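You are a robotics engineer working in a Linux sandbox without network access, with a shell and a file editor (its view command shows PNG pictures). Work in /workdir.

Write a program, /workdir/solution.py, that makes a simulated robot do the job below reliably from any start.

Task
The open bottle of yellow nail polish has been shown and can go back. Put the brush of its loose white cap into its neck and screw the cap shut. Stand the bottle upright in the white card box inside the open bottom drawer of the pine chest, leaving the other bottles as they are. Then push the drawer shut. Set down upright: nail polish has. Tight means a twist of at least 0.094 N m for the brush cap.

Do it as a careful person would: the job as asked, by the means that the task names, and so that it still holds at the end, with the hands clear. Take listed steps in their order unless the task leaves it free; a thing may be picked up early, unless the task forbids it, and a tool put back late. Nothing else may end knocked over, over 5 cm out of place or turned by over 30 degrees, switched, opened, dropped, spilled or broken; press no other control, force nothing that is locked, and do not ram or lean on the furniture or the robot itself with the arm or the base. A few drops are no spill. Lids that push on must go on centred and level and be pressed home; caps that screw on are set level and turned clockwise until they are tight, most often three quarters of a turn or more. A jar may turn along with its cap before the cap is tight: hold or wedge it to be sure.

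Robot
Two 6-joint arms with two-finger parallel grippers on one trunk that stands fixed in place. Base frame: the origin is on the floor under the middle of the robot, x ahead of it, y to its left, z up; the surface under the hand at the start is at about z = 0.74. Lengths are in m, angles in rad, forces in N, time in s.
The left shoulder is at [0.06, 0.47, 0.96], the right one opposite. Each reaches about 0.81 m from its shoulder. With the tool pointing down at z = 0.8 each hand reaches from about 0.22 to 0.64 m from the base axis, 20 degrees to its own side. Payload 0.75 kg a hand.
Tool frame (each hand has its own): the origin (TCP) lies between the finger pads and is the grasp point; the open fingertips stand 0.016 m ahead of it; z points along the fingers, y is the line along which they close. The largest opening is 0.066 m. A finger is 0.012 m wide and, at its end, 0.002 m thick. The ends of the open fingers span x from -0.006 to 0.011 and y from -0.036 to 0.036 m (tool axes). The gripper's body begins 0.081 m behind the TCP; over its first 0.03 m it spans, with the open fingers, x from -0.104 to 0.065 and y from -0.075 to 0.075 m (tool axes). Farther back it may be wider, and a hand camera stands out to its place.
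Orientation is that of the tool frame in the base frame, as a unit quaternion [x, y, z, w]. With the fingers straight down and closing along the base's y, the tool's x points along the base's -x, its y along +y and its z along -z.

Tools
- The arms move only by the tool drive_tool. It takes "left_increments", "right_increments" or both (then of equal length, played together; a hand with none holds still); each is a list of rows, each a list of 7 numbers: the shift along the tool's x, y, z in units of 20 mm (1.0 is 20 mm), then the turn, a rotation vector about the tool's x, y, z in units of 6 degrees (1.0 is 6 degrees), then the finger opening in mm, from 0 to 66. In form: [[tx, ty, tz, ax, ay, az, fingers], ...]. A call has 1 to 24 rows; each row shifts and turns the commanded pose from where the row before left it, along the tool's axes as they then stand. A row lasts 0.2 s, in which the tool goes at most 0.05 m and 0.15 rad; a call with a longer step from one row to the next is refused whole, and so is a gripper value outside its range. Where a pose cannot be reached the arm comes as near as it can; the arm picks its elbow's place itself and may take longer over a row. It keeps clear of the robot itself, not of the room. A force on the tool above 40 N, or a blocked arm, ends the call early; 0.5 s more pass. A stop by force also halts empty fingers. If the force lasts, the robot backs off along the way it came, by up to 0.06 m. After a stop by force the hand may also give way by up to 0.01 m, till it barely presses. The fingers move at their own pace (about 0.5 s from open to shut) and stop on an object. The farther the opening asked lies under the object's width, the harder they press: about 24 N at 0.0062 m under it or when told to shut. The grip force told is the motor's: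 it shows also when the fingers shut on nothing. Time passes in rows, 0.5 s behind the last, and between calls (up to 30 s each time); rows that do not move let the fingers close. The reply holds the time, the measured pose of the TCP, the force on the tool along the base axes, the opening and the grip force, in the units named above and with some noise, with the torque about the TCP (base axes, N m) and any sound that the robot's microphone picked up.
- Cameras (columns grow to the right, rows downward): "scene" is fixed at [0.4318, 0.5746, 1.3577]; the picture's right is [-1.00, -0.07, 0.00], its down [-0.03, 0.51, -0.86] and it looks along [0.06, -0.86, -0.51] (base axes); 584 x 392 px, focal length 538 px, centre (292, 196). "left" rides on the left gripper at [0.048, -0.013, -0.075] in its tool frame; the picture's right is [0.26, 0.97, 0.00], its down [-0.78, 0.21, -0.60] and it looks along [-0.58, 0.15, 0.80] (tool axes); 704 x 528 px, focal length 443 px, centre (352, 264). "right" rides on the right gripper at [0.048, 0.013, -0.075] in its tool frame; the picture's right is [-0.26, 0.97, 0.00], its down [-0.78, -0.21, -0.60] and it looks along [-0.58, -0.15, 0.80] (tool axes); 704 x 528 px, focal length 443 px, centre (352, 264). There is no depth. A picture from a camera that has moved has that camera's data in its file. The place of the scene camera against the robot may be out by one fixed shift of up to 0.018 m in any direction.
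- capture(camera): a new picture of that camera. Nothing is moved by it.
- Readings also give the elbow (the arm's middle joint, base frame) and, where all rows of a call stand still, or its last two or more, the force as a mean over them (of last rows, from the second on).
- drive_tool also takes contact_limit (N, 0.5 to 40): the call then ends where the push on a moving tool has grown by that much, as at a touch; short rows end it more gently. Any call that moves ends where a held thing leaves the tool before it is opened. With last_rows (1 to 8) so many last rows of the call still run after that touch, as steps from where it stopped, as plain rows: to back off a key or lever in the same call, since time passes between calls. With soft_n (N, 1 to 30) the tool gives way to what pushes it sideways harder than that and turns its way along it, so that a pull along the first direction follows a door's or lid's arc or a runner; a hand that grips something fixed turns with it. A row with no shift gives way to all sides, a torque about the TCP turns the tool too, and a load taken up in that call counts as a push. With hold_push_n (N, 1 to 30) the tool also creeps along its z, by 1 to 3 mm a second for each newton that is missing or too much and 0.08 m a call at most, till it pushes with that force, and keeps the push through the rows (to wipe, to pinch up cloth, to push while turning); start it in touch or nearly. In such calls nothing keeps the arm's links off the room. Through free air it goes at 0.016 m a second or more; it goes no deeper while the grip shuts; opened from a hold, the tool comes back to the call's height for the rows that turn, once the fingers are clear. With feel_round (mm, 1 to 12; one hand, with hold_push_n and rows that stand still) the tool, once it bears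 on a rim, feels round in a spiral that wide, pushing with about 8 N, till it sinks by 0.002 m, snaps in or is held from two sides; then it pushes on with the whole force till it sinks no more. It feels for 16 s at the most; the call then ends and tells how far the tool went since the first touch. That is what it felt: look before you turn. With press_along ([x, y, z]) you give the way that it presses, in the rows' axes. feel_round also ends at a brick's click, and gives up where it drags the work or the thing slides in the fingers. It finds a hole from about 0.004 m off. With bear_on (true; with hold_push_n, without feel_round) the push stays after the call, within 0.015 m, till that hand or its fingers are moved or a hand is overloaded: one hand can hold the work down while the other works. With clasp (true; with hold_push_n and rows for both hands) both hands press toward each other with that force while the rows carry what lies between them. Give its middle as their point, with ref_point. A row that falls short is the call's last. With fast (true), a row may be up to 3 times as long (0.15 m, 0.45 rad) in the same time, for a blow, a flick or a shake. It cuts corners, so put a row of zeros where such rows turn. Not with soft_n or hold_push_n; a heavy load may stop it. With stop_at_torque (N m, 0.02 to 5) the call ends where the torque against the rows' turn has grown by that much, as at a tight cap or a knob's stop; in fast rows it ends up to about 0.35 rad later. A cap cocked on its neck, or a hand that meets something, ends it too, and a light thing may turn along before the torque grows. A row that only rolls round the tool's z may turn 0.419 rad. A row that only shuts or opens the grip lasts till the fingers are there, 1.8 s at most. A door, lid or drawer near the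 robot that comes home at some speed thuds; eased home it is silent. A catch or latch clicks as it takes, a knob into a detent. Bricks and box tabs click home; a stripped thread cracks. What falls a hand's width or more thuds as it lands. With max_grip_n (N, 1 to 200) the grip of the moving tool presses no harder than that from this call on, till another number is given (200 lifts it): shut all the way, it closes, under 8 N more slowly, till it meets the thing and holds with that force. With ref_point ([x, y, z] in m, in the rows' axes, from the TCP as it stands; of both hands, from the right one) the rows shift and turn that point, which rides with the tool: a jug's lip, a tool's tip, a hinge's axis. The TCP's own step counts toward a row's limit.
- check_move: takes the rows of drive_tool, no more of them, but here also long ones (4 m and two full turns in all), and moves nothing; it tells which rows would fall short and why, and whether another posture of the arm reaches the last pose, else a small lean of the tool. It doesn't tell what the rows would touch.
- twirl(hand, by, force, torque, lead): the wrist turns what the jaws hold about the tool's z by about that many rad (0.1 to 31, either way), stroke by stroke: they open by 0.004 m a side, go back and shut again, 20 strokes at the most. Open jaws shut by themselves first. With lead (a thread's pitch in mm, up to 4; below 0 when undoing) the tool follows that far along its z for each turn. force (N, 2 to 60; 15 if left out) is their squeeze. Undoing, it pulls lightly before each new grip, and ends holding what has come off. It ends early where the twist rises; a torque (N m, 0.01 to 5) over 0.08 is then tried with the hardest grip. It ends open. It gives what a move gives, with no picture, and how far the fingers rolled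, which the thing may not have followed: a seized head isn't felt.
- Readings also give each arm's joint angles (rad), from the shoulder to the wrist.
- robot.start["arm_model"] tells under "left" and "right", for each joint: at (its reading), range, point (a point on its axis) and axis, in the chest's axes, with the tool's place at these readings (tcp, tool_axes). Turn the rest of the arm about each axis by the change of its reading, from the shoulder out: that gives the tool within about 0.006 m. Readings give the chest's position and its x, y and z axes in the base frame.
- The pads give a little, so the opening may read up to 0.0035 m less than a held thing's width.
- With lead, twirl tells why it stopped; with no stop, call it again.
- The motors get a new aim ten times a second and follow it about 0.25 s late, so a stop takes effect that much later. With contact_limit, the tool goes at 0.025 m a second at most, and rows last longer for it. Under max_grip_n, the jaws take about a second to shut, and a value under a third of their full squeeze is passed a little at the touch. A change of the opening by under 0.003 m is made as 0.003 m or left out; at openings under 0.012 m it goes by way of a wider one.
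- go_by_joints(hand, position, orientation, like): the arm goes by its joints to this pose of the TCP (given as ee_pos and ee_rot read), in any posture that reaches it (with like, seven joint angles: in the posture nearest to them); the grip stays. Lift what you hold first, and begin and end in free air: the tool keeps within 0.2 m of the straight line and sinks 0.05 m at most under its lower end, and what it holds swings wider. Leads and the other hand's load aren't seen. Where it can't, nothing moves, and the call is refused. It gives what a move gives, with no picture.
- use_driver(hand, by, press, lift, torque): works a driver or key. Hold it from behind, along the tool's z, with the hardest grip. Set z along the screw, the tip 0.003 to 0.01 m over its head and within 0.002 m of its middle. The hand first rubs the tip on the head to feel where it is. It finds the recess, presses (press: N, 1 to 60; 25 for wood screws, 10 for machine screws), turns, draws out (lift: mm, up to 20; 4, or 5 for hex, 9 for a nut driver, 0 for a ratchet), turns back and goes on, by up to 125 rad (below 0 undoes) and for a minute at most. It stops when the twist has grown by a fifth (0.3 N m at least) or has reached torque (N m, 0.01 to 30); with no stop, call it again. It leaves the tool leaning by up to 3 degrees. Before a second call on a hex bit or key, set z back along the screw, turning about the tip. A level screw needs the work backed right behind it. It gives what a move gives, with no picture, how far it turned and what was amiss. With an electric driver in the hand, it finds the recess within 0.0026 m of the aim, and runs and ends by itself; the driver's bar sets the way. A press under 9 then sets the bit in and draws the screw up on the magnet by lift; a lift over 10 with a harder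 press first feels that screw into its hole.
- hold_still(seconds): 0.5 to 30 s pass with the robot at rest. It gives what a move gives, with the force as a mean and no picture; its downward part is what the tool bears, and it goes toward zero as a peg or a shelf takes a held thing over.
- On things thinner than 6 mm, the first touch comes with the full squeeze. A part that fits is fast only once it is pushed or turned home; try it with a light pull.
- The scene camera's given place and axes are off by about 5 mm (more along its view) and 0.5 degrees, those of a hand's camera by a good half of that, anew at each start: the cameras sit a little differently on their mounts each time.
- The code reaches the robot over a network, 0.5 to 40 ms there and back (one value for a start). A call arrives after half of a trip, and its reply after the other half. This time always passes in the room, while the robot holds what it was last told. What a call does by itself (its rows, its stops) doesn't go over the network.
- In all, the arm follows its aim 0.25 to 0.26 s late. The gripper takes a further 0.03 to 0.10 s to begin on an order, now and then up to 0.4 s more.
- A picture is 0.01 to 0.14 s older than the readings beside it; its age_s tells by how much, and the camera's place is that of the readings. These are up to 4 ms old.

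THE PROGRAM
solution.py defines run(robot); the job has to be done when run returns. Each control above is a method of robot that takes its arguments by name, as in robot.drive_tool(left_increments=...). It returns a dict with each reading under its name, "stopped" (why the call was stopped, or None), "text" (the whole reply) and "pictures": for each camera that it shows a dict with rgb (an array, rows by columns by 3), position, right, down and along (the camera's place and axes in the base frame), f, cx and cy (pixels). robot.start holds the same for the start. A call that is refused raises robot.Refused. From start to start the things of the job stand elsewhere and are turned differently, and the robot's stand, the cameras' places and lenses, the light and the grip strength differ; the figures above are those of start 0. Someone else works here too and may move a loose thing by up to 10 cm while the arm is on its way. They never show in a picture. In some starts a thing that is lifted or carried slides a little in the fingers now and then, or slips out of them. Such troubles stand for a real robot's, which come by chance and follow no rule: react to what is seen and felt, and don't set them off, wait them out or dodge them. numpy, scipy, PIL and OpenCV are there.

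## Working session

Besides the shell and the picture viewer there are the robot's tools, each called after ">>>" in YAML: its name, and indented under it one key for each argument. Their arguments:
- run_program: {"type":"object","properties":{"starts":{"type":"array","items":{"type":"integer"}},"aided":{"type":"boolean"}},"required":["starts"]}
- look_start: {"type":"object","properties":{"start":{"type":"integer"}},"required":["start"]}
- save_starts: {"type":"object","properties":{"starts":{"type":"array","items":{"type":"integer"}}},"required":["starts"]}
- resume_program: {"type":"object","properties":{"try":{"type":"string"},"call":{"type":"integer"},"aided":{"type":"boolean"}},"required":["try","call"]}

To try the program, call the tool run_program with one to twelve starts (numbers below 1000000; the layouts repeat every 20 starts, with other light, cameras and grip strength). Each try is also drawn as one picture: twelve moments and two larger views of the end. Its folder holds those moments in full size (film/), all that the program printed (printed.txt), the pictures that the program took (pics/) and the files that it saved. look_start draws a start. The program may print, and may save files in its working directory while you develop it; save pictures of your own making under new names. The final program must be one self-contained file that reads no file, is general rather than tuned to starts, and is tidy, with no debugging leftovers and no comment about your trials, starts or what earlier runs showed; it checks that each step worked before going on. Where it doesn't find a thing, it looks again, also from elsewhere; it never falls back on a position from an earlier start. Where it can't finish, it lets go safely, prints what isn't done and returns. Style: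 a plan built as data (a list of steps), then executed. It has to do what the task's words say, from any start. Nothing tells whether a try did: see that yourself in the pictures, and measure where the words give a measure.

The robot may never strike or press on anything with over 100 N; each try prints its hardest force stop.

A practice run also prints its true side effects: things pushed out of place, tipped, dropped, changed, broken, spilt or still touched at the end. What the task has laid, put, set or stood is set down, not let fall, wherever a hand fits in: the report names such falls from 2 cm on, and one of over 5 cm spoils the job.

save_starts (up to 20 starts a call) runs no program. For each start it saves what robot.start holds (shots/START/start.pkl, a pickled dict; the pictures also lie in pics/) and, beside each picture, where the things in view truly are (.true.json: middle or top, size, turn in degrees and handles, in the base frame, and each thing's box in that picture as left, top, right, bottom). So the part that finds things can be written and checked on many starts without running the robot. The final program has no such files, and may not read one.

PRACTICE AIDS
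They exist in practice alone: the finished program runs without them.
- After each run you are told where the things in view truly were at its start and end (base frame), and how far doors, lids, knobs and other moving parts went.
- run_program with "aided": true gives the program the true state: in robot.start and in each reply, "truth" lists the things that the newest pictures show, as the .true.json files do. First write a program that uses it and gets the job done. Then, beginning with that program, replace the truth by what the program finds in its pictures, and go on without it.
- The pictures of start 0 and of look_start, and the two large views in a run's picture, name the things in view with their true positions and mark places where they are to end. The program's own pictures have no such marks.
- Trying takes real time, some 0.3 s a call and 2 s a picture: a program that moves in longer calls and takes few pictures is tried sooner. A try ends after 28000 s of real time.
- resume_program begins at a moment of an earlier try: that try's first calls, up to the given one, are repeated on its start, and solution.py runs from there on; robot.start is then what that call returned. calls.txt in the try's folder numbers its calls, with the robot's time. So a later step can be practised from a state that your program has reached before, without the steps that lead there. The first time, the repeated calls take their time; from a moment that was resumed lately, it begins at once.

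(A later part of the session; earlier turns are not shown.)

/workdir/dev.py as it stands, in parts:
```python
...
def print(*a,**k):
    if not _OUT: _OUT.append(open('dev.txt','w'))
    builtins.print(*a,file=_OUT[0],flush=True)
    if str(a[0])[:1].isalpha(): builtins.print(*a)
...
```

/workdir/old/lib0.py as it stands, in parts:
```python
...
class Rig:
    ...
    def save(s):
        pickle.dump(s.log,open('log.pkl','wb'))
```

```bash
cd /workdir && cat p1_vision.py p2_things.py
```

```text
# ---------------------------------------------------------------- fitting outlines to pictures

ANY_EDGE, DARK_INSIDE, LIGHT_INSIDE, YELLOW_INSIDE, PINE_INSIDE = range(5)
Fit = namedtuple("Fit", "pose score")
NOTHING = Fit(None, 0.0)


class View:
    """A picture with its camera's pose."""

    def __init__(self, picture):
        self.rgb = cv2.GaussianBlur(picture["rgb"].astype(np.float32), (0, 0), 0.7)
        self.focal, self.centre = picture["f"], np.array([picture["cx"], picture["cy"]]) - 0.5
        axes = Rotation.from_matrix(np.c_[picture["right"], picture["down"], picture["along"]]).as_matrix()
        self.camera = Pose(np.array(picture["position"]) * 1000, axes)
        self.tool = None
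        self.clear = np.zeros(self.rgb.shape[:2], np.uint8)
        self.clear[3:-3, 3:-3] = 1

    def pixels(self, points):
        seen = local(self.camera, points)
        return self.centre + self.focal * seen[..., :2] / np.maximum(seen[..., 2:], 1.0)

    def at_height(self, pixels, z):
        flat = (np.asarray(pixels, float) - self.centre) / self.focal
        ray = np.concatenate([flat, np.ones_like(flat[..., :1])], -1) @ self.camera.axes.T
        return self.camera.at + ray * (z - self.camera.at[2]) / ray[..., 2:]

    def sample(self, pixels, image=None):
        grid = np.asarray(pixels, np.float32).reshape(len(pixels), -1, 2)
        values = cv2.remap(self.rgb if image is None else image, grid[..., 0], grid[..., 1], cv2.INTER_LINEAR,
                           borderMode=cv2.BORDER_REPLICATE)
        return values.reshape(*np.shape(pixels)[:-1], -1)

    def shows(self, pixels):
        return self.sample(pixels, self.clear)[..., 0] > 0

    def screen(self, points):
        """Mark the part of the picture that a convex thing hides."""
        hull = cv2.convexHull(np.round(self.pixels(points)).astype(np.int32))
        cv2.fillConvexPoly(self.clear, hull, 0)
        cv2.polylines(self.clear, [hull], True, 0, 6)

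    def curve(self, points, count, kind=ANY_EDGE):
        """Marks along a line in space: points, normals in the picture (to the left of its way) and kind of edge."""
        points = np.asarray(points, float)
        steps = np.diff(self.pixels(points), axis=0)
        length = np.linalg.norm(steps, axis=1) + 1e-9
        along = (np.arange(count) + 0.5) / count * length.sum()
        i = np.searchsorted(np.cumsum(length), along)
        part = 1 + (along - np.cumsum(length)[i]) / length[i]
        return (points[i] + part[:, None] * (points[i + 1] - points[i]),
                steps[i][:, ::-1] * [1, -1] / length[i, None], np.full(count, kind))

    def silhouette(self, cloud, count, kind=ANY_EDGE):
        hull = cv2.convexHull(self.pixels(cloud).astype(np.float32), returnPoints=False).ravel()
        return self.curve(cloud[np.r_[hull, hull[0]]], count, kind)


def joined(*marks):
    return tuple(np.concatenate(part) for part in zip(*marks))


def contrast(change, kinds):
    """How well a change of colour, from inside to outside, suits each kind of edge."""
    light = change.mean(-1)
    yellow = change[..., 2] - change[..., :2].mean(-1)
    pine = change[..., 2] - change[..., 0]
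    return np.choose(kinds, [np.sqrt((change ** 2).mean(-1)), light, -light, yellow, pine]).clip(0)


def find_edges(view, pixels, normals, kinds, reach):
    """How far along its normal the edge of each mark lies, and how clear it is (0 to 1)."""
    way = np.arange(-reach - 1, reach + 1.01, 0.5)
    line = pixels[:, None] + way[:, None] * normals[:, None]
    profile = sum(view.sample(line + aside * (normals[:, ::-1] * [1, -1])[:, None]) for aside in (-1, 0, 1)) / 3
    slope, way = contrast(profile[:, 2:] - profile[:, :-2], kinds[:, None]), way[2:-2]
    before, here, after = slope[:, :-2], slope[:, 1:-1], slope[:, 2:]
    peaks = here * ((here >= before) & (here >= after) & view.shows(line[:, 2:-2]))
    top = np.arange(len(pixels)), np.argmax(peaks * np.exp(-0.5 * (way / reach) ** 2), 1)
    bend = np.minimum(before[top] - 2 * here[top] + after[top], -1e-6)
    return way[top[1]] + 0.25 * np.clip((before[top] - after[top]) / bend, -1, 1), np.minimum(peaks[top] / 5, 1)


def refine(view, outline, guess, spread, reaches=(6, 4, 3, 2, 2)):
    """Fit a thing's outline to the picture. `spread` tells how far the guess may be off: in x, y, z and about them."""
    pose, stiff = guess, 1 / np.array(spread, float) ** 2
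    for reach in reaches:
        points, normals, kinds = outline(view, pose)
        pixels, seen = view.pixels(points), local(view.camera, points)
        offset, weight = find_edges(view, pixels, normals, kinds, reach)
        grad = np.c_[normals, -(normals * seen[:, :2]).sum(1) / seen[:, 2]] * view.focal / seen[:, 2:] @ view.camera.axes.T
        jac = np.c_[grad, np.cross(points - pose.at, grad)]
        gone, step = difference(pose, guess), np.zeros(6)
        for scale in np.geomspace(reach, max(0.4, reach / 6), 5):
            trust = weight / (1 + ((offset - jac @ step) / scale) ** 2)
            step = np.linalg.solve(jac.T * trust @ jac + np.diag(stiff), jac.T * trust @ offset - stiff * gone)
        pose = Pose(pose.at + step[:3], turn(step[3:]) @ pose.axes)
    shown = view.shows(pixels)
    return Fit(pose, float((weight * (abs(offset - jac @ step) < 1))[shown].sum() / max(shown.sum(), 0.3 * len(shown))))


def search(view, outline, poses, shifts, step=2):
    """Each of the poses, shifted to where its outline fits best within about `step` pixels. The best come first."""
    soft, fits = cv2.GaussianBlur(view.rgb, (0, 0), 0.6 * step), []
    for pose in poses:
        points, normals, kinds = outline(view, pose)
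        pixels = view.pixels(points + shifts[:, None])
        change = view.sample(pixels + 0.75 * step * normals, soft) - view.sample(pixels - 0.75 * step * normals, soft)
        shown, strength = view.shows(pixels), contrast(change, kinds)
        score = (strength / (strength + 6) * shown).sum(1) / np.maximum(shown.sum(1), 0.5 * len(points))
        fits.append(Fit(Pose(pose.at + shifts[np.argmax(score)], pose.axes), score.max()))
    return [fit.pose for fit in sorted(fits, key=lambda fit: -fit.score)]


def across(view, at, slack, step):
    """Shifts across the line of sight to a place, `step` pixels apart."""
    ray = at - view.camera.at
    side, spacing = unit(np.cross(ray, view.camera.axes[:, 1])), step * np.linalg.norm(ray) / view.focal
    grid = block(*[spacing * np.arange(-round(slack / spacing), slack / spacing + 0.5)] * 2)
    return grid[np.hypot(*grid.T) < slack + spacing] @ [side, unit(np.cross(ray, side))]


def best(fits):
    return max(fits, key=lambda fit: fit.score, default=NOTHING)


def spot(view, outline, guesses, slack, deep, tilt, twist=0.1):
    """Fit a thing that is near one of the guesses: within `slack` of it across the view and `deep` along it."""
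    at = guesses[0].at
    ray, distance = unit(at - view.camera.at), np.linalg.norm(at - view.camera.at)
    stride, step = distance ** 2 / (10 * view.focal), max(2, slack * view.focal / distance / 16)
    deeper = stride * np.arange(-round(deep / stride), deep / stride + 0.5)
    poses = search(view, outline, [Pose(guess.at + ray * d, guess.axes) for guess in guesses for d in deeper],
                   across(view, at, slack, step), step)
    fit = best(refine(view, outline, pose, [slack, slack, deep, tilt, tilt, twist], (2 * step, 4, 3, 2, 2))
               for pose in [guesses[0], *poses[:6]])
    if step > 3:
        return spot(view, outline, [compose(fit.pose, relative(guesses[0], guess)) for guess in guesses], 5, deep, tilt, twist)
    return fit


# ---------------------------------------------------------------- the things, and how they look

# The pose of the cap is at the middle of its top, that of the bottle at the middle of its foot, that of the box at the
# middle of its rim, and that of the drawer at the middle of its front's upper outer edge, with x into the chest.
SKIRT_LENGTH, STEM_LENGTH, CAP_LENGTH = 27.65, 47.4, 58.4
NECK_HEIGHT, LOOSE_HEIGHT, SHUT_HEIGHT = 50.0, 70.2, 67.4
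CAP_RADIUS, BODY_HALF = 8.7, 13.0
BOX_RIM, BOX_DEPTH, BOX_HALF, FRONT_TOP = 96.0, 34.0, np.array([30.2, 98.6]), TABLE + 186
CAP = np.vstack([ring(8.7, 0), ring(8.78, -SKIRT_LENGTH)])
BRUSH = np.vstack([ring(2.4, -SKIRT_LENGTH), ring(2.4, -CAP_LENGTH)])
POLISH = np.vstack([ring(half, z, 3.94) for half, z in
                    ((7.39, 9.6), (7.99, 11.6), (10.05, 22.0), (10.33, 31.4), (9.82, 34.3), (9.17, 36.1))])
GLASS = np.vstack([ring(12.9, 2.1, 6.55), ring(12.18, 37.7, 6.55)])
NECK = np.vstack([ring(6.08, 41.8), ring(6.01, 47.6)])
FRONT = block([0, 17.3], [-170, 170], [-148, 0])


def finger_clouds(opening):
    """Corners of the two fingers in the tool's frame."""
    corners = np.array([[8.2, 0, 16], [-1.65, 0, 16], [8.2, 1.83, 16], [-1.65, 1.83, 16],
                        [20, 0, -44], [20, 27.7, -44], [-19.3, 4.8, -34], [-19.3, 23, -34]])
    return [(corners + [0, opening / 2, 0]) * [1, side, 1] for side in (-1, 1)]


def fingertips_outline(opening):
    edge = np.array([[12.11, 10.44, -4], [8.2, 1.83, 16], [8.2, 0, 16], [-1.65, 0, 16], [-8.72, 1.91, -4]])
    edges = [((edge + [0, opening / 2, 0]) * [1, side, 1])[::-side] for side in (-1, 1)]
    return lambda view, tool: joined(*[view.curve(place(tool, edge), 44, DARK_INSIDE) for edge in edges])


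def cap_outline(view, pose):
    cloud = place(pose, CAP)
    return joined(view.silhouette(cloud, 72), view.curve(cloud[np.r_[:48, 0]], 36))


def body_outline(view, pose):
    return joined(view.silhouette(place(pose, POLISH), 60, YELLOW_INSIDE), view.silhouette(place(pose, GLASS), 60))


def bottle_outline(view, pose):
    return joined(body_outline(view, pose), view.silhouette(place(pose, NECK), 48))


def brush_cap_outline(view, pose):
    return joined(view.silhouette(place(pose, CAP), 72), view.silhouette(place(pose, BRUSH), 36))


def capped_outline(view, pose):
    foot = Pose(place(pose, [0, 0, -SHUT_HEIGHT - 0.5]), pose.axes)
    return joined(view.silhouette(place(pose, CAP), 72), body_outline(view, foot))


def front_outline(view, pose):
    corners = place(pose, FRONT)
    hull = cv2.convexHull(view.pixels(corners).astype(np.float32), returnPoints=False).ravel()
    return joined(*[view.curve(corners[[a, b]], 20, PINE_INSIDE) for a, b in zip(hull, np.roll(hull, -1))])


def box_outline(view, pose):
    corners = np.array([[-1, -1, 0], [-1, 1, 0], [1, 1, 0], [1, -1, 0], [-1, -1, 0]])
    rims = place(pose, corners * [*BOX_HALF, 0]), place(pose, corners[::-1] * [*BOX_HALF - 2.1, 0])
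    return joined(*[view.curve(rim[i:i + 2], 20, LIGHT_INSIDE) for rim in rims for i in range(4)])


def quarter_turns(pose):
    """The turns to try for the square bottle."""
    return [Pose(pose.at, pose.axes @ turn(UP * yaw)) for yaw in np.radians(np.arange(0, 90, 10))]


def lyings(at, length):
    """The turns to try for a cap that lies with the point `length` below its top at this place."""
    turns = [turn(UP * yaw) @ turn([0, np.pi / 2, 0]) for yaw in np.radians(np.arange(0, 360, 15))]
    return [Pose(at + axes[:, 2] * length, axes) for axes in turns]


def leanings(pose, angle):
    """The tilts to try for the round cap."""
    return [Pose(pose.at, turn(angle * np.array([x, y, 0])) @ pose.axes) for x, y in ((0, 0), (1, 0), (-1, 0), (0, 1), (0, -1))]


def white(rgb):
    return rgb.min(-1)


def yellow(rgb):
    red, green, blue = np.moveaxis(rgb, -1, 0)
    return (green - blue - 1.5 * abs(red - green)) / (green + 20)


def patches(view, colour, z, front, count=5):
    """The most marked small patches of a colour on the table before the robot."""
    grid = np.stack(np.meshgrid(np.arange(140, 560, 2.0), np.arange(-320, 260, 2.0), [z]), -1)[:, :, 0]
    pixels, beside = view.pixels(grid), local(front, grid)
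    level = ndimage.gaussian_filter(colour(view.sample(pixels)), 1.5)
    level -= ndimage.grey_opening(level, 19)
    level = ndimage.gaussian_filter(level, 2) * view.shows(pixels) * ((beside[..., 0] < 0) | (abs(beside[..., 1]) > 170))
    peaks = (level == ndimage.maximum_filter(level, 13)) & (level > 0)
    return grid[peaks][np.argsort(-level[peaks])[:count]]


def on_table(view, fit, height):
    """Of a thing seen from afar the direction is surer than the distance."""
    if fit.pose is None or abs(fit.pose.at[2] - TABLE - height) > 30:
        return NOTHING
    return Fit(Pose(view.at_height(view.pixels(fit.pose.at), TABLE + height), fit.pose.axes), fit.score)


def find_cap(view, front):
    return best(on_table(view, spot(view, cap_outline, [upright(at + UP * 12)], 10, 10, 0.03), CAP_LENGTH)
                for at in patches(view, white, TABLE + CAP_LENGTH - 12, front))


def find_bottle(view, front):
    return best(on_table(view, spot(view, body_outline, quarter_turns(upright(at - UP * 24)), 10, 10, 0.03), 0)
                for at in patches(view, yellow, TABLE + 24, front, 2))


def find_fallen_cap(view, front, bottle):
    return best(on_table(view, spot(view, brush_cap_outline, lyings(at, 14), 8, 6, 0.03, 0.2), CAP_RADIUS)
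                for at in patches(view, white, TABLE + CAP_RADIUS, front) if np.linalg.norm(at - bottle.at) > 30)


def find_fallen_bottle(view, front):
    return best(on_table(view, spot(view, capped_outline, lyings(at, 44), 8, 6, 0.03, 0.2), BODY_HALF)
                for at in patches(view, yellow, TABLE + BODY_HALF, front, 2))


def find_front(view):
    rows = [[upright([x, y, FRONT_TOP], yaw) for x, yaw in block(range(360, 600, 20), (-0.08, 0, 0.08))] for y in range(-400, -90, 25)]
    return best(spot_front(view, search(view, front_outline, poses, block(*[range(-12, 13, 3)] * 2, [0]), 4)[0]) for poses in rows)


def spot_front(view, guess):
    return refine(view, front_outline, guess, [20, 20, 10, 0.05, 0.05, 0.1], (20, 14, 10, 6, 4, 3, 2))


def find_box(view, front):
    poses = [Pose(place(front, [x, y, TABLE + BOX_RIM - FRONT_TOP]), front.axes @ turn(UP * yaw))
             for x, y, yaw in block((60, 85), range(-60, 61, 20), np.arange(-0.18, 0.19, 0.03))]
    return spot_box(view, search(view, box_outline, poses, block(*[range(-13, 14)] * 2, [0]))[0])


def spot_box(view, guess):
    return best(refine(view, box_outline, Pose(place(guess, shift), guess.axes), [10, 10, 6, 0.01, 0.01, 0.05], (4, 3, 3, 2, 2))
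                for shift in block((-4, 0, 4), range(-21, 22, 3), [0]))


def free_place(view, box):
    """The middle of the longest bare stretch of the box's floor, in the box's frame, and the stretch's length."""
    along = np.arange(8 - BOX_HALF[1], BOX_HALF[1] - 8, 1.0)
    grid = np.stack(np.meshgrid(np.arange(-16, 17, 1.0), along, [-BOX_DEPTH]), -1)[:, :, 0]
    floor = np.log(view.sample(view.pixels(place(box, grid))) + 30)
    busy = np.abs(ndimage.gaussian_filter(floor, (1, 1, 0)) - ndimage.gaussian_filter(floor, (4, 4, 0)))[:, 3:-3].max((1, 2))
    room = ndimage.distance_transform_edt(np.r_[False, busy < 0.08, False])[1:-1]
    return np.array([0, along[np.argmax(room)], -BOX_DEPTH]), 2 * room.max()


def is_flush(view, front):
    """Only a front that is flush with the chest shows the thin dark gaps at both its sides."""
    def shade(side):
        pixels = view.pixels(place(front, block([0], side * np.arange(150, 195, 0.5), range(-140, -50, 5))).reshape(90, -1, 3))
        light = view.sample(pixels)[..., 0] + 5
        shown = ndimage.minimum_filter(view.shows(pixels), (21, 1))
        darkest = np.where(shown, light / ndimage.grey_closing(light, (21, 1)), 1).min(0)
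        return np.percentile(darkest, 35)
    return max(shade(-1), shade(1)) < 0.55
```

```bash
cd /workdir && cat dev.py; cat lc.sh
```

```text
# ======== dev harness
import pickle,sys,io,traceback
np.set_printoptions(precision=1,suppress=True,linewidth=220)
LOG=[];NCALL=[0];SPY=[None];CUR=[''];CLOCK=[0]
import builtins
_OUT=[]
def print(*a,**k):
    if not _OUT: _OUT.append(open('dev.txt','w'))
    builtins.print(*a,file=_OUT[0],flush=True)
    if str(a[0])[:1].isalpha(): builtins.print(*a)
def truth(T,name):
    o=[o for o in T or [] if o['name']==name and 'centre' in o and o['size'][2]<0.06 and (o['centre'][0]<460e-3 and abs(o['centre'][1])<0.3 and o['centre'][2]<.8 or o['centre'][2]>.86 or o['centre'][0]<.42 and abs(o['centre'][1])<0.3)]
    return o[0] if o else None
def tr(T): return ' '.join('%s%s y%s t%s'%(n,(np.array(o['centre'])*1000).astype(int),o['yaw'],o['tilt']) for n,o in(('B',truth(T,'nail polish bottle')),('C',truth(T,'brush cap'))) if o)
_look=Arm.look
def look(s):
    v=_look(s);r=s.robot.last;v.truth=r.get('truth');pic=dict(r['pictures'][s.hand]);pic['rgb']=cv2.imencode('.png',pic['rgb'])[1].tobytes();v.fits=[]
    LOG.append(dict(tag=f'{CUR[0]}.{len(LOG)}',hand=s.hand,pic=pic,pos=v.camera.at,axes=v.camera.axes,tool=v.tool.axes,tcp=v.tool.at,E=s.skew,truth=v.truth,width=s.width,q=s.q,cam=s.lens.at,fits=v.fits))
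    print(f' look {len(LOG)-1} call {NCALL[0]} {s.hand[0]}',s.tool.at,'yaw %.0f w %.1f skew'%(np.degrees(s.yaw),s.width),np.degrees(rotvec(s.skew)),'F',s.force,'Tz %.2f G %.0f'%(s.twist,s.robot.grip[s.hand]),'|',tr(v.truth))
    return v
Arm.look=look
def logged(fn):
    depth=[0]
    def g(view,outline,guess,*a,**k):
        depth[0]+=1;INSIDE[0]+=1
        try: f=fn(view,outline,guess,*a,**k)
        finally: depth[0]-=1;INSIDE[0]-=1
        if hasattr(view,'fits') and not INSIDE[0]:
            n=outline.__name__.split('_')[0].replace('body','bottle').replace('capped','lying');view.fits.append((n,tuple(f.pose),f.score,view.pixels(outline(view,f.pose)[0]),tuple(guess[0] if isinstance(guess,list) else guess)))
            if f.score>(.55 if n in('box','front') else .45 if 'find' in CUR[0] else 0): print(f'   {n} {f.score:.2f}',f.pose.at,'rel',local(view.tool,f.pose.at),'lean %.1f yaw %.0f'%(lean(f.pose),np.degrees(heading(f.pose.axes[:,0]))))
        return f
    return g
INSIDE=[0];refine=logged(refine);spot=logged(spot)
_settle=Arm.settle
def settle(s,goal,*a,**k):
    n=NCALL[0];e=goal.at-s.tool.at;_settle(s,goal,*a,**k);print('  settle',NCALL[0]-n,e,'->',goal.at-s.tool.at,(s.lead.ravel()*1000).round().astype(int))
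Arm.settle=settle
_roll=Arm.roll
def roll(s,*a,**k):
    q=_roll(s,*a,**k);print('  roll lag %.0f Tz %.2f w %.1f'%(1000*(q[5]-s.q[5]),s.twist,s.width),s.force,tr(s.robot.last.get('truth')));return q
Arm.roll=roll
class Spy:
    def __init__(s,r): s.r=r;s.start=r.start;s.Refused=r.Refused;s.last=r.start;s.grip={'left':0,'right':0}
    def __getattr__(s,n):
        def f(**k):
            NCALL[0]+=1;s.last=getattr(s.r,n)(**k);CLOCK[0]=s.last.get('clock',CLOCK[0])
            for h in s.grip: s.grip[h]=s.last.get(h+'_grasp_force',s.grip[h])
            if CUR[0]=='shut_drawer' and 'right_ft_force' in s.last: print('  push',np.array(s.last['right_ee_pos'])*1000,s.last['right_ft_force'])
            if s.last.get('stopped'): print('STOP',s.last['stopped'][:250])
            for l in s.last['text'].split('\n'):
                if 'out of reach' in l: print('SHORT',CUR[0],l[-100:])
                if 'sound' in l or 'heard' in l: print('SOUND',l)
            return s.last
        return f
class Pk(pickle.Pickler):
    def persistent_id(s,o):
        if isinstance(o,Spy): return 'robot'
        if isinstance(o,type) and o in(Job,Arm,Chain,Pose,Fit): return o.__name__
class Un(pickle.Unpickler):
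    def persistent_load(s,n): return SPY[0] if n=='robot' else globals()[n]
def wrapped(i,step):
    def act(job):
        CUR[0]=step.act.__name__;print(f'== {i} {step.name}: call {NCALL[0]} t {CLOCK[0]}')
        with open(f'job{NCALL[0]}.pkl','wb') as f: Pk(f).dump((step.name,job))
        return step.act(job)
    return step._replace(act=act)
PLAN=[wrapped(i,s) for i,s in enumerate(PLAN)]
_run=run
def run(robot):
    SPY[0]=Spy(robot)
    try:
        if RESUME:
            C=[(int(c),*Un(open(f'/workdir/runs/{r}/job{c}.pkl','rb')).load()) for r,c in zip(RESUME[::2],RESUME[1::2])]
            NCALL[0],i,job=min(C,key=lambda c:sum(np.linalg.norm(a.reading.at-1000*np.array(robot.start[a.hand+'_ee_pos'])) for a in c[2].arms))
            for a in job.arms: a.adrift=True;a.fell_short=False;a.read(robot.start);a.aim=a.reading
            if isinstance(i,int): i=i if i<4 else i+2
            else: i=[s.name for s in PLAN].index(i)
            if not hasattr(job,'fallen'): job.fallen=False
            execute(job,i)
        else: _run(SPY[0])
    except Exception: print('CRASH in',CUR[0],''.join(traceback.format_exc().splitlines(True)[-7:]))
    finally: pickle.dump(LOG,open('log.pkl','wb'));print('END call',NCALL[0],'t',CLOCK[0])
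#!/bin/bash
# compact log without pushes, rolls and finder noise
sed 's/skew.*F \[/F[/; s/  */ /g; s/\[ /[/g' runs/$1/dev.txt | grep -v "^ push\|^ roll\|^ box\|^ settle 0" | sed 's/\] \[-[0-9 -]*\]$/]/' | cut -c1-150 | awk '/^== 3 /{f=1} /^== ([4-9]|1[0-9]) /{f=0} !(f && /^ (cap|bottle|brush|lying) 0\.[0-5]/)'
```

```bash
cd /workdir && ls runs | tail -15; ls runs/037* | head -30; for d in runs/037*148*; do ./lc.sh ${d#runs/} | awk '/^== 10 /{f=1} /^== 12 /{f=0} f' | head -70; done
```

```text
034_start124
035_start138
036_start109
037_start140
037_start141
037_start142
037_start143
037_start146
037_start148
037_start150
037_start153
037_start155
037_start156
037_start158
037_start159
runs/037_start140:
calls.txt
dev.txt
film
film.png
job0.pkl
job10.pkl
job107.pkl
job116.pkl
job130.pkl
job165.pkl
job181.pkl
job19.pkl
job196.pkl
job200.pkl
job22.pkl
job236.pkl
job25.pkl
job39.pkl
job44.pkl
job51.pkl
job76.pkl
job95.pkl
log.pkl
pics
printed.txt
solution.py

runs/037_start141:
calls.txt
== 10 make room around the bottle: call 72 t 96.0
 look 20 call 77 r [379.9 -120.4 866. ] yaw 128 w 51.6 F[9. 8.4 1. ] Tz -0.02 G 0 | B[378 -119 765] y-52.0 t0 C[378 -119 781] y-11.0 t0
 cap 0.97 [379.5 -120.9 807.9] rel [0.2 0.7 58.1] lean 0.2 yaw -0
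 bottle 0.90 [379.3 -120.5 736.2] rel [-0.1 0.7 129.8] lean 0.9 yaw 128
 settle 1 [0.9 1.1 0.2] -> [-0.4 -0.1 0.2]
 look 21 call 81 r [378.7 -122.4 820.9] yaw 128 w 51.6 F[9.6 11. -1.2] Tz 0.00 G 0 | B[378 -119 765] y-52.0 t0 C[378 -119 781] y-11.0 t0
 cap 0.97 [379.7 -121.2 808.4] rel [-0.3 -1.4 12.5] lean 0.8 yaw -0
 bottle 0.83 [379.1 -121.9 738.5] rel [0.1 0. 82.4] lean 0.4 yaw 128
 settle 2 [-0. 0.9 1.6] -> [0.5 0.4 0.8]
 settle 10 [-1.6 -1.5 -10.3] -> [-3.3 -4. -6.8]
STOP stopped in row 4 (right hand): the force on the tool passed its limit at 40 N (the readings are from after the stop); the commanded pose is now t
Could not make room around the bottle: stopped in row 4 (right hand): the force on the tool passed its limit at 40 N (the readings are from after the 
== 3 find the bottle and its cap: call 100 t 139.3
 look 22 call 107 r [297.9 -171.4 1048.6] yaw 90 w 52.1 F[-4.5 -4.2 -2.9] Tz -0.04 G 0 | B[321 -114 765] y-52.0 t0 C[321 -114 781] y-11.0 t0
 bottle 0.69 [321.2 -118.7 740.3] rel [-113.5 -23.6 291.5] lean 2.6 yaw 37
 cap 0.96 [320.8 -119.2 810.4] rel [-98.8 -23.1 222.9] lean 0.6 yaw 0
== 9 set the cap on the neck: call 107 t 149.9
 look 23 call 111 r [320.3 -121.8 857.4] yaw 53 w 44.0 F[-1.5 -2.5 -5.1] Tz 0.08 G 0 | B[321 -114 765] y-52.0 t0 C[321 -114 781] y-11.0 t0
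 cap 0.95 [323.1 -116.7 808.1] rel [-6.7 0.6 49.2] lean 0.7 yaw -0
 bottle 0.95 [322.3 -116.9 736. ] rel [-7.4 0.8 121.3] lean 1.2 yaw 37
== 10 make room around the bottle: call 111 t 155.6
== 11 screw the cap down: call 111 t 155.6
 look 24 call 117 r [323.6 -117.3 861.2] yaw -146 w 44.0 F[4.5 5.8 -1.4] Tz 0.01 G 0 | B[321 -114 765] y-52.0 t0 C[321 -114 781] y-11.0 t0
 cap 0.93 [323.8 -116.8 807.7] rel [1.1 -0.5 53.5] lean 0.9 yaw -0
 bottle 0.91 [324.8 -116.6 738.2] rel [3. -0.2 123. ] lean 0.4 yaw 38
 settle 2 [1.1 2.5 3.1] -> [-0.7 0.5 1. ]
 look 25 call 122 r [324. -117.9 836.9] yaw -146 w 44.0 F[-4.3 -7. -2.5] Tz -0.02 G 0 | B[321 -114 765] y-52.0 t0 C[321 -114 781] y-11.0 t0
 cap 0.90 [323.1 -117.1 807.4] rel [-0.1 -1.2 29.5] lean 0.8 yaw -0
 settle 3 [0.8 1.2 1.2] -> [-0.4 -0.1 0.3]
 look 26 call 128 r [323.6 -117.1 797.2] yaw -146 w 44.0 F[1.7 3. -0.5] Tz 0.00 G 0 | B[321 -114 765] y-52.0 t0 C[321 -114 781] y-11.0 t0
 cap 0.94 [322.8 -116.8 807.7] rel [-0.6 -0.6 -10.5] lean 0.7 yaw -0
 look 27 call 135 r [322.6 -117.9 795.1] yaw -106 w 16.5 F[4.2 6.5 0.4] Tz 0.06 G 21 | B[320 -114 765] y-53.0 t1 C[320 -114 779] y29.0 t1
 cap 0.95 [322.5 -117.2 805.6] rel [0.6 -0.3 -10.5] lean 0.4 yaw 40
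 bottle 0.84 [322.4 -117.4 735.7] rel [0.6 -0.1 59.4] lean 0.1 yaw 37
 settle 1 [-0.6 -0.5 -0.6] -> [0.1 -0.1 -0.2]
 look 28 call 141 r [322.3 -117.2 795.7] yaw -146 w 43.5 F[6. 8.6 -1.3] Tz 0.03 G 0 | B[320 -114 765] y-53.0 t0 C[320 -114 779] y29.0 t0
 cap 0.95 [321.3 -116.7 805.5] rel [-0.5 -1. -9.8] lean 0.6 yaw 40
 settle 7 [-1. 0.5 -0.2] -> [-0.3 0.2 0.5]
 look 29 call 150 r [321.3 -117.4 795.1] yaw -146 w 43.5 F[-0.2 -0.9 -1.4] Tz -0.06 G 0 | B[320 -114 765] y-53.0 t0 C[320 -114 779] y29.0 t0
 cap 0.94 [321.5 -116.7 805.6] rel [0.6 -0.5 -10.5] lean 0.6 yaw 40
 look 30 call 157 r [322.5 -121.8 793.4] yaw -106 w 17.0 F[5.2 9.8 0.4] Tz -0.04 G 21 | B[321 -118 765] y108.0 t0 C[321 -118 778] y69.0 t0
 cap 0.93 [322.3 -121.3 804.7] rel [0.4 -0.3 -11.3] lean 0.5 yaw 80
 bottle 0.82 [322.9 -121.5 735.8] rel [0.4 -0.2 57.6] lean 0.8 yaw 108
```

```bash
cd /workdir && sed -n 78,102p runs/037_start148/calls.txt | cut -c1-260; ls runs/037_start148/film; grep -n "front" runs/037_start148/dev.txt | tail -5; grep -A3 "STOP" runs/037_start148/dev.txt | cut -c1-400
```

```text
78 107.3 s drive_tool
79 108.6 s drive_tool
80 109.6 s hold_still
81 109.6 s capture
82 113.0 s drive_tool
83 114.4 s drive_tool
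84 115.7 s drive_tool
85 117.4 s drive_tool
86 119.5 s drive_tool
87 122.0 s drive_tool
88 124.0 s drive_tool
89 125.3 s drive_tool
90 126.6 s drive_tool
91 127.9 s drive_tool
92 129.2 s drive_tool
93 130.6 s drive_tool
94 131.9 s drive_tool
95 133.2 s drive_tool
96 134.5 s drive_tool
97 135.9 s drive_tool
98 137.2 s drive_tool
99 138.3 s drive_tool
100 139.3 s hold_still
101 140.1 s go_by_joints
102 141.8 s drive_tool
00_0s.png
01_27s.png
02_53s.png
03_77s.png
04_101s.png
05_127s.png
06_167s.png
07_215s.png
08_275s.png
09_345s.png
10_427s.png
11_514s.png
8:   front 0.99 [ 466.7 -249.6  917.2] rel [-214.   -55.6  198.3] lean 2.0 yaw 3
9:   front 0.99 [ 466.8 -249.6  917.1] rel [-214.   -55.7  198.3] lean 2.0 yaw 3
11:   front 0.97 [ 472.9 -246.8  924.4] rel [-130.3  -67.2  136.5] lean 0.3 yaw 3
13:   front 0.95 [ 483.  -243.   923.2] rel [ 12.7 -83.7 139.8] lean 0.7 yaw 3
STOP stopped in row 4 (right hand): the force on the tool passed its limit at 40 N (the readings are from after the stop); the commanded pose is now the measured one
Could not make room around the bottle: stopped in row 4 (right hand): the force on the tool passed its limit at 40 N (the readings are from after the stop); the commanded pose is now the measured one
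== 3 find the bottle and its cap: call 100 t 139.3
 look 22 call 107 r [ 297.9 -171.4 1048.6] yaw 90 w 52.1 skew [ 1.4  1.2 -3.9] F [-4.5 -4.2 -2.9] Tz -0.04 G 0 | B[ 321 -114  765] y-52.0 t0 C[ 321 -114  781] y-11.0 t0
--
STOP stopped in row 5 (right hand): the force on the tool changed by as much as was asked; the commanded pose now lies on the row's line, as far along as the tool got
  push [ 716.2 -302.2  878.9] [-11.8, -3.3, 1.1]
  push [ 648.4 -298.5  887.9] [6.5, 2.7, -3.8]
  push [ 579.4 -294.4  960.6] [2.6, 0.1, -2.3]
```

View /workdir/runs/037_start148/film.png

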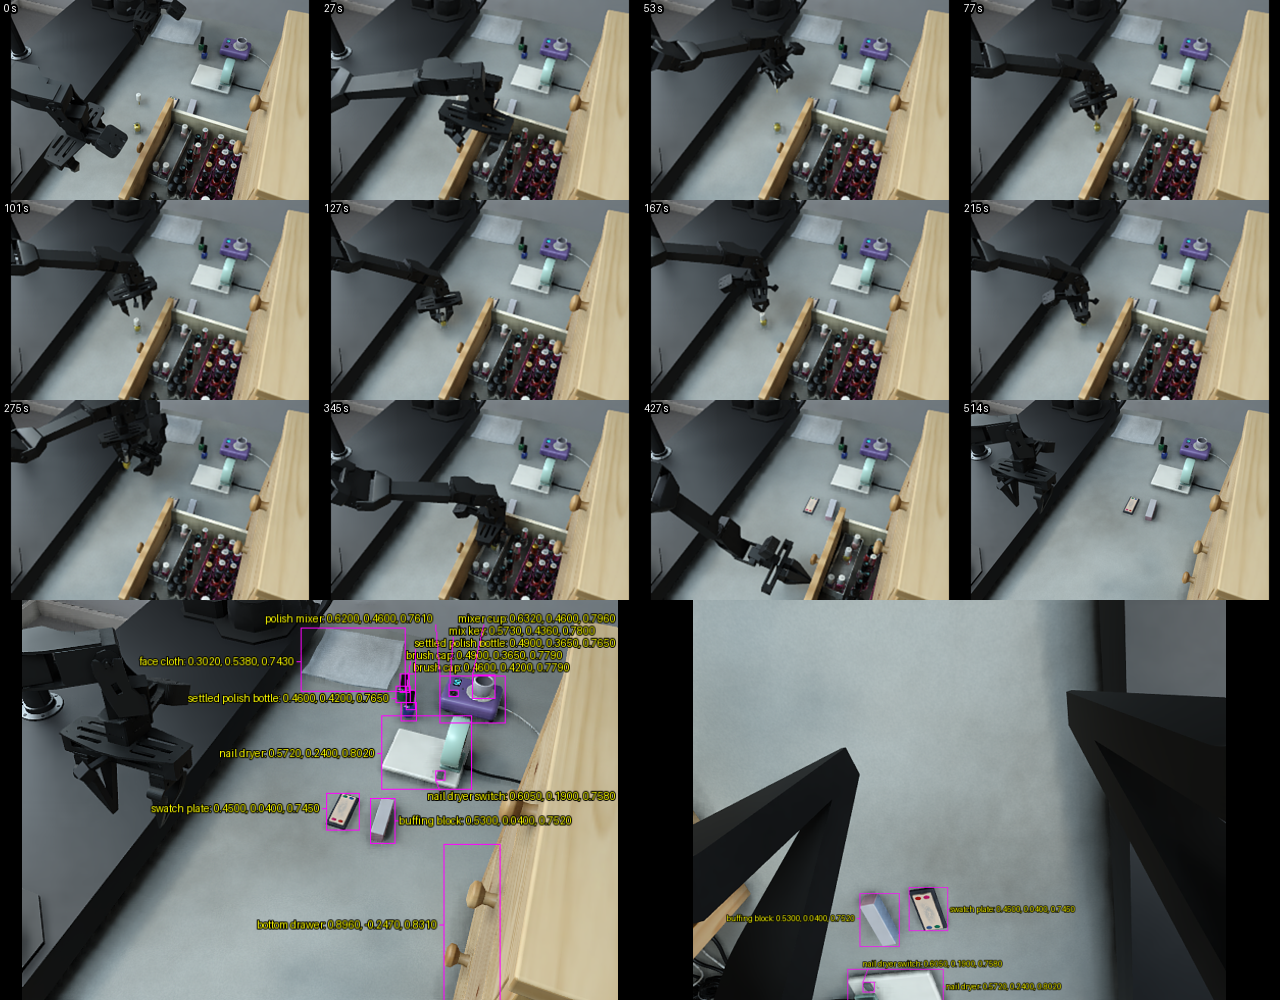

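```bash
cd /workdir && python -c "
from PIL import Image
im=Image.open('runs/037_start148/film/05_127s.png');print(im.size)
w,h=im.size
im.crop((int(w*.2),int(h*.35),int(w*.6),int(h*.75))).resize((1000,670),Image.LANCZOS).save('v/a.png')"; grep -n "settle" runs/037_start148/dev.txt | sed -n 14,24p | cut -c1-200; grep -n -B12 "^STOP" runs/037_start148/dev.txt | head -16 | cut -c1-170
```

```text
(640, 400)
119:  settle 1 [-0.6 -0.5 -0.6] -> [ 0.1 -0.1 -0.2] [ -2   3 -37   3 -12   3  -6   4 -10   7  -2   4]
122:  settle 7 [-1.   0.5 -0.2] -> [-0.3  0.2  0.5] [ -2   3 -37   3 -17   3  -6   2  -6   6  -2   7]
130:  settle 0 [0.1 0.1 0.2] -> [0.1 0.1 0.2] [ -2   3 -37   3 -17   3  -6   2  -6   8  -2   7]
134:  settle 0 [1.6 1.7 2.1] -> [1.6 1.7 2.1] [ -2   3 -40   5 -19   3  -6   2  -6   8   0   7]
139:  settle 0 [ 0.4 -0.2  1.6] -> [ 0.4 -0.2  1.6] [ -4   2 -32   0 -11   9  -6   8  -3   4  -5   5]
142:  settle 1 [ 0.4 -1.5  3.5] -> [ 0.9 -1.4  0.9] [ -4   3 -32  -2 -15   9  -4   8  -2   4  -5   5]
145:  settle 0 [-0.2  0.2  0.3] -> [-0.2  0.2  0.3] [ -4   3 -32  -3 -14   9  -4   8  -2   4  -6   5]
148:  settle 2 [-0.4  0.8  0.4] -> [-0.3 -0.2  0.1] [ -4   3 -32  -4 -13   9  -3   7  -2   6  -5   5]
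158:  settle 2 [1.5 0.6 3.1] -> [-0.2  0.4  0.3] [ -3   3 -40   5 -20   3  -6   2  -8   6   0   7]
167:  settle 2 [-0.8  1.5  4.1] -> [ 0.3 -0.2 -0. ] [ -3   4 -40   5 -25   0  -5   2  -6  10   0   7]
179:  settle 1 [0.2 0.6 3.5] -> [-1.7 -0.4 -1.7] [ -2   4 -40   0 -21  -2  -5   0  -5   8   2   7]
81-   bottle 0.87 [ 379.4 -120.9  737.7] rel [ 2.3  0.8 70.3] lean 0.4 yaw 128
82-== 10 make room around the bottle: call 72 t 96.0
83- look 20 call 77 r [ 379.9 -120.4  866. ] yaw 128 w 51.6 skew [ 2.2  0.8 -3.9] F [9.  8.4 1. ] Tz -0.02 G 0 | B[ 378 -119  765] y-52.0 t0 C[ 378 -119  781] y-11.0 t0
84-   cap 0.97 [ 379.5 -120.9  807.9] rel [ 0.2  0.7 58.1] lean 0.2 yaw -0
85-   bottle 0.90 [ 379.3 -120.5  736.2] rel [ -0.1   0.7 129.8] lean 0.9 yaw 128
86-  settle 1 [0.9 1.1 0.2] -> [-0.4 -0.1  0.2] [ -4   2 -47   0 -18   0  -1   3   0  11  -6   3]
87- look 21 call 81 r [ 378.7 -122.4  820.9] yaw 128 w 51.6 skew [ 1.4  1.2 -3.9] F [ 9.6 11.  -1.2] Tz 0.00 G 0 | B[ 378 -119  765] y-52.0 t0 C[ 378 -119  781] y-11.0 t0
88-   cap 0.97 [ 379.7 -121.2  808.4] rel [-0.3 -1.4 12.5] lean 0.8 yaw -0
89-   bottle 0.83 [ 379.1 -121.9  738.5] rel [ 0.1  0.  82.4] lean 0.4 yaw 128
90-  settle 2 [-0.   0.9  1.6] -> [0.5 0.4 0.8] [ -4   1 -47  -2 -16  -2  -1   3   2   8  -6   3]
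91-  settle 0 [-0.3 -0.6 -0.2] -> [-0.3 -0.6 -0.2] [ -4   1 -48  -2 -16  -2  -1   3   2   7  -6   3]
92-  settle 10 [ -1.6  -1.5 -10.3] -> [-3.3 -4.  -6.8] [ -4   1 -48  42 -16   7  -1   3  -7   0  -6   1]
93:STOP stopped in row 4 (right hand): the force on the tool passed its limit at 40 N (the readings are from after the stop); the commanded pose is now the measured one
--
206-  push [ 592.1 -305.7  879.7] [-23.6, -10.0, 8.8]
207-  push [ 604.4 -305.6  879.8] [-24.8, -8.7, 7.2]
```

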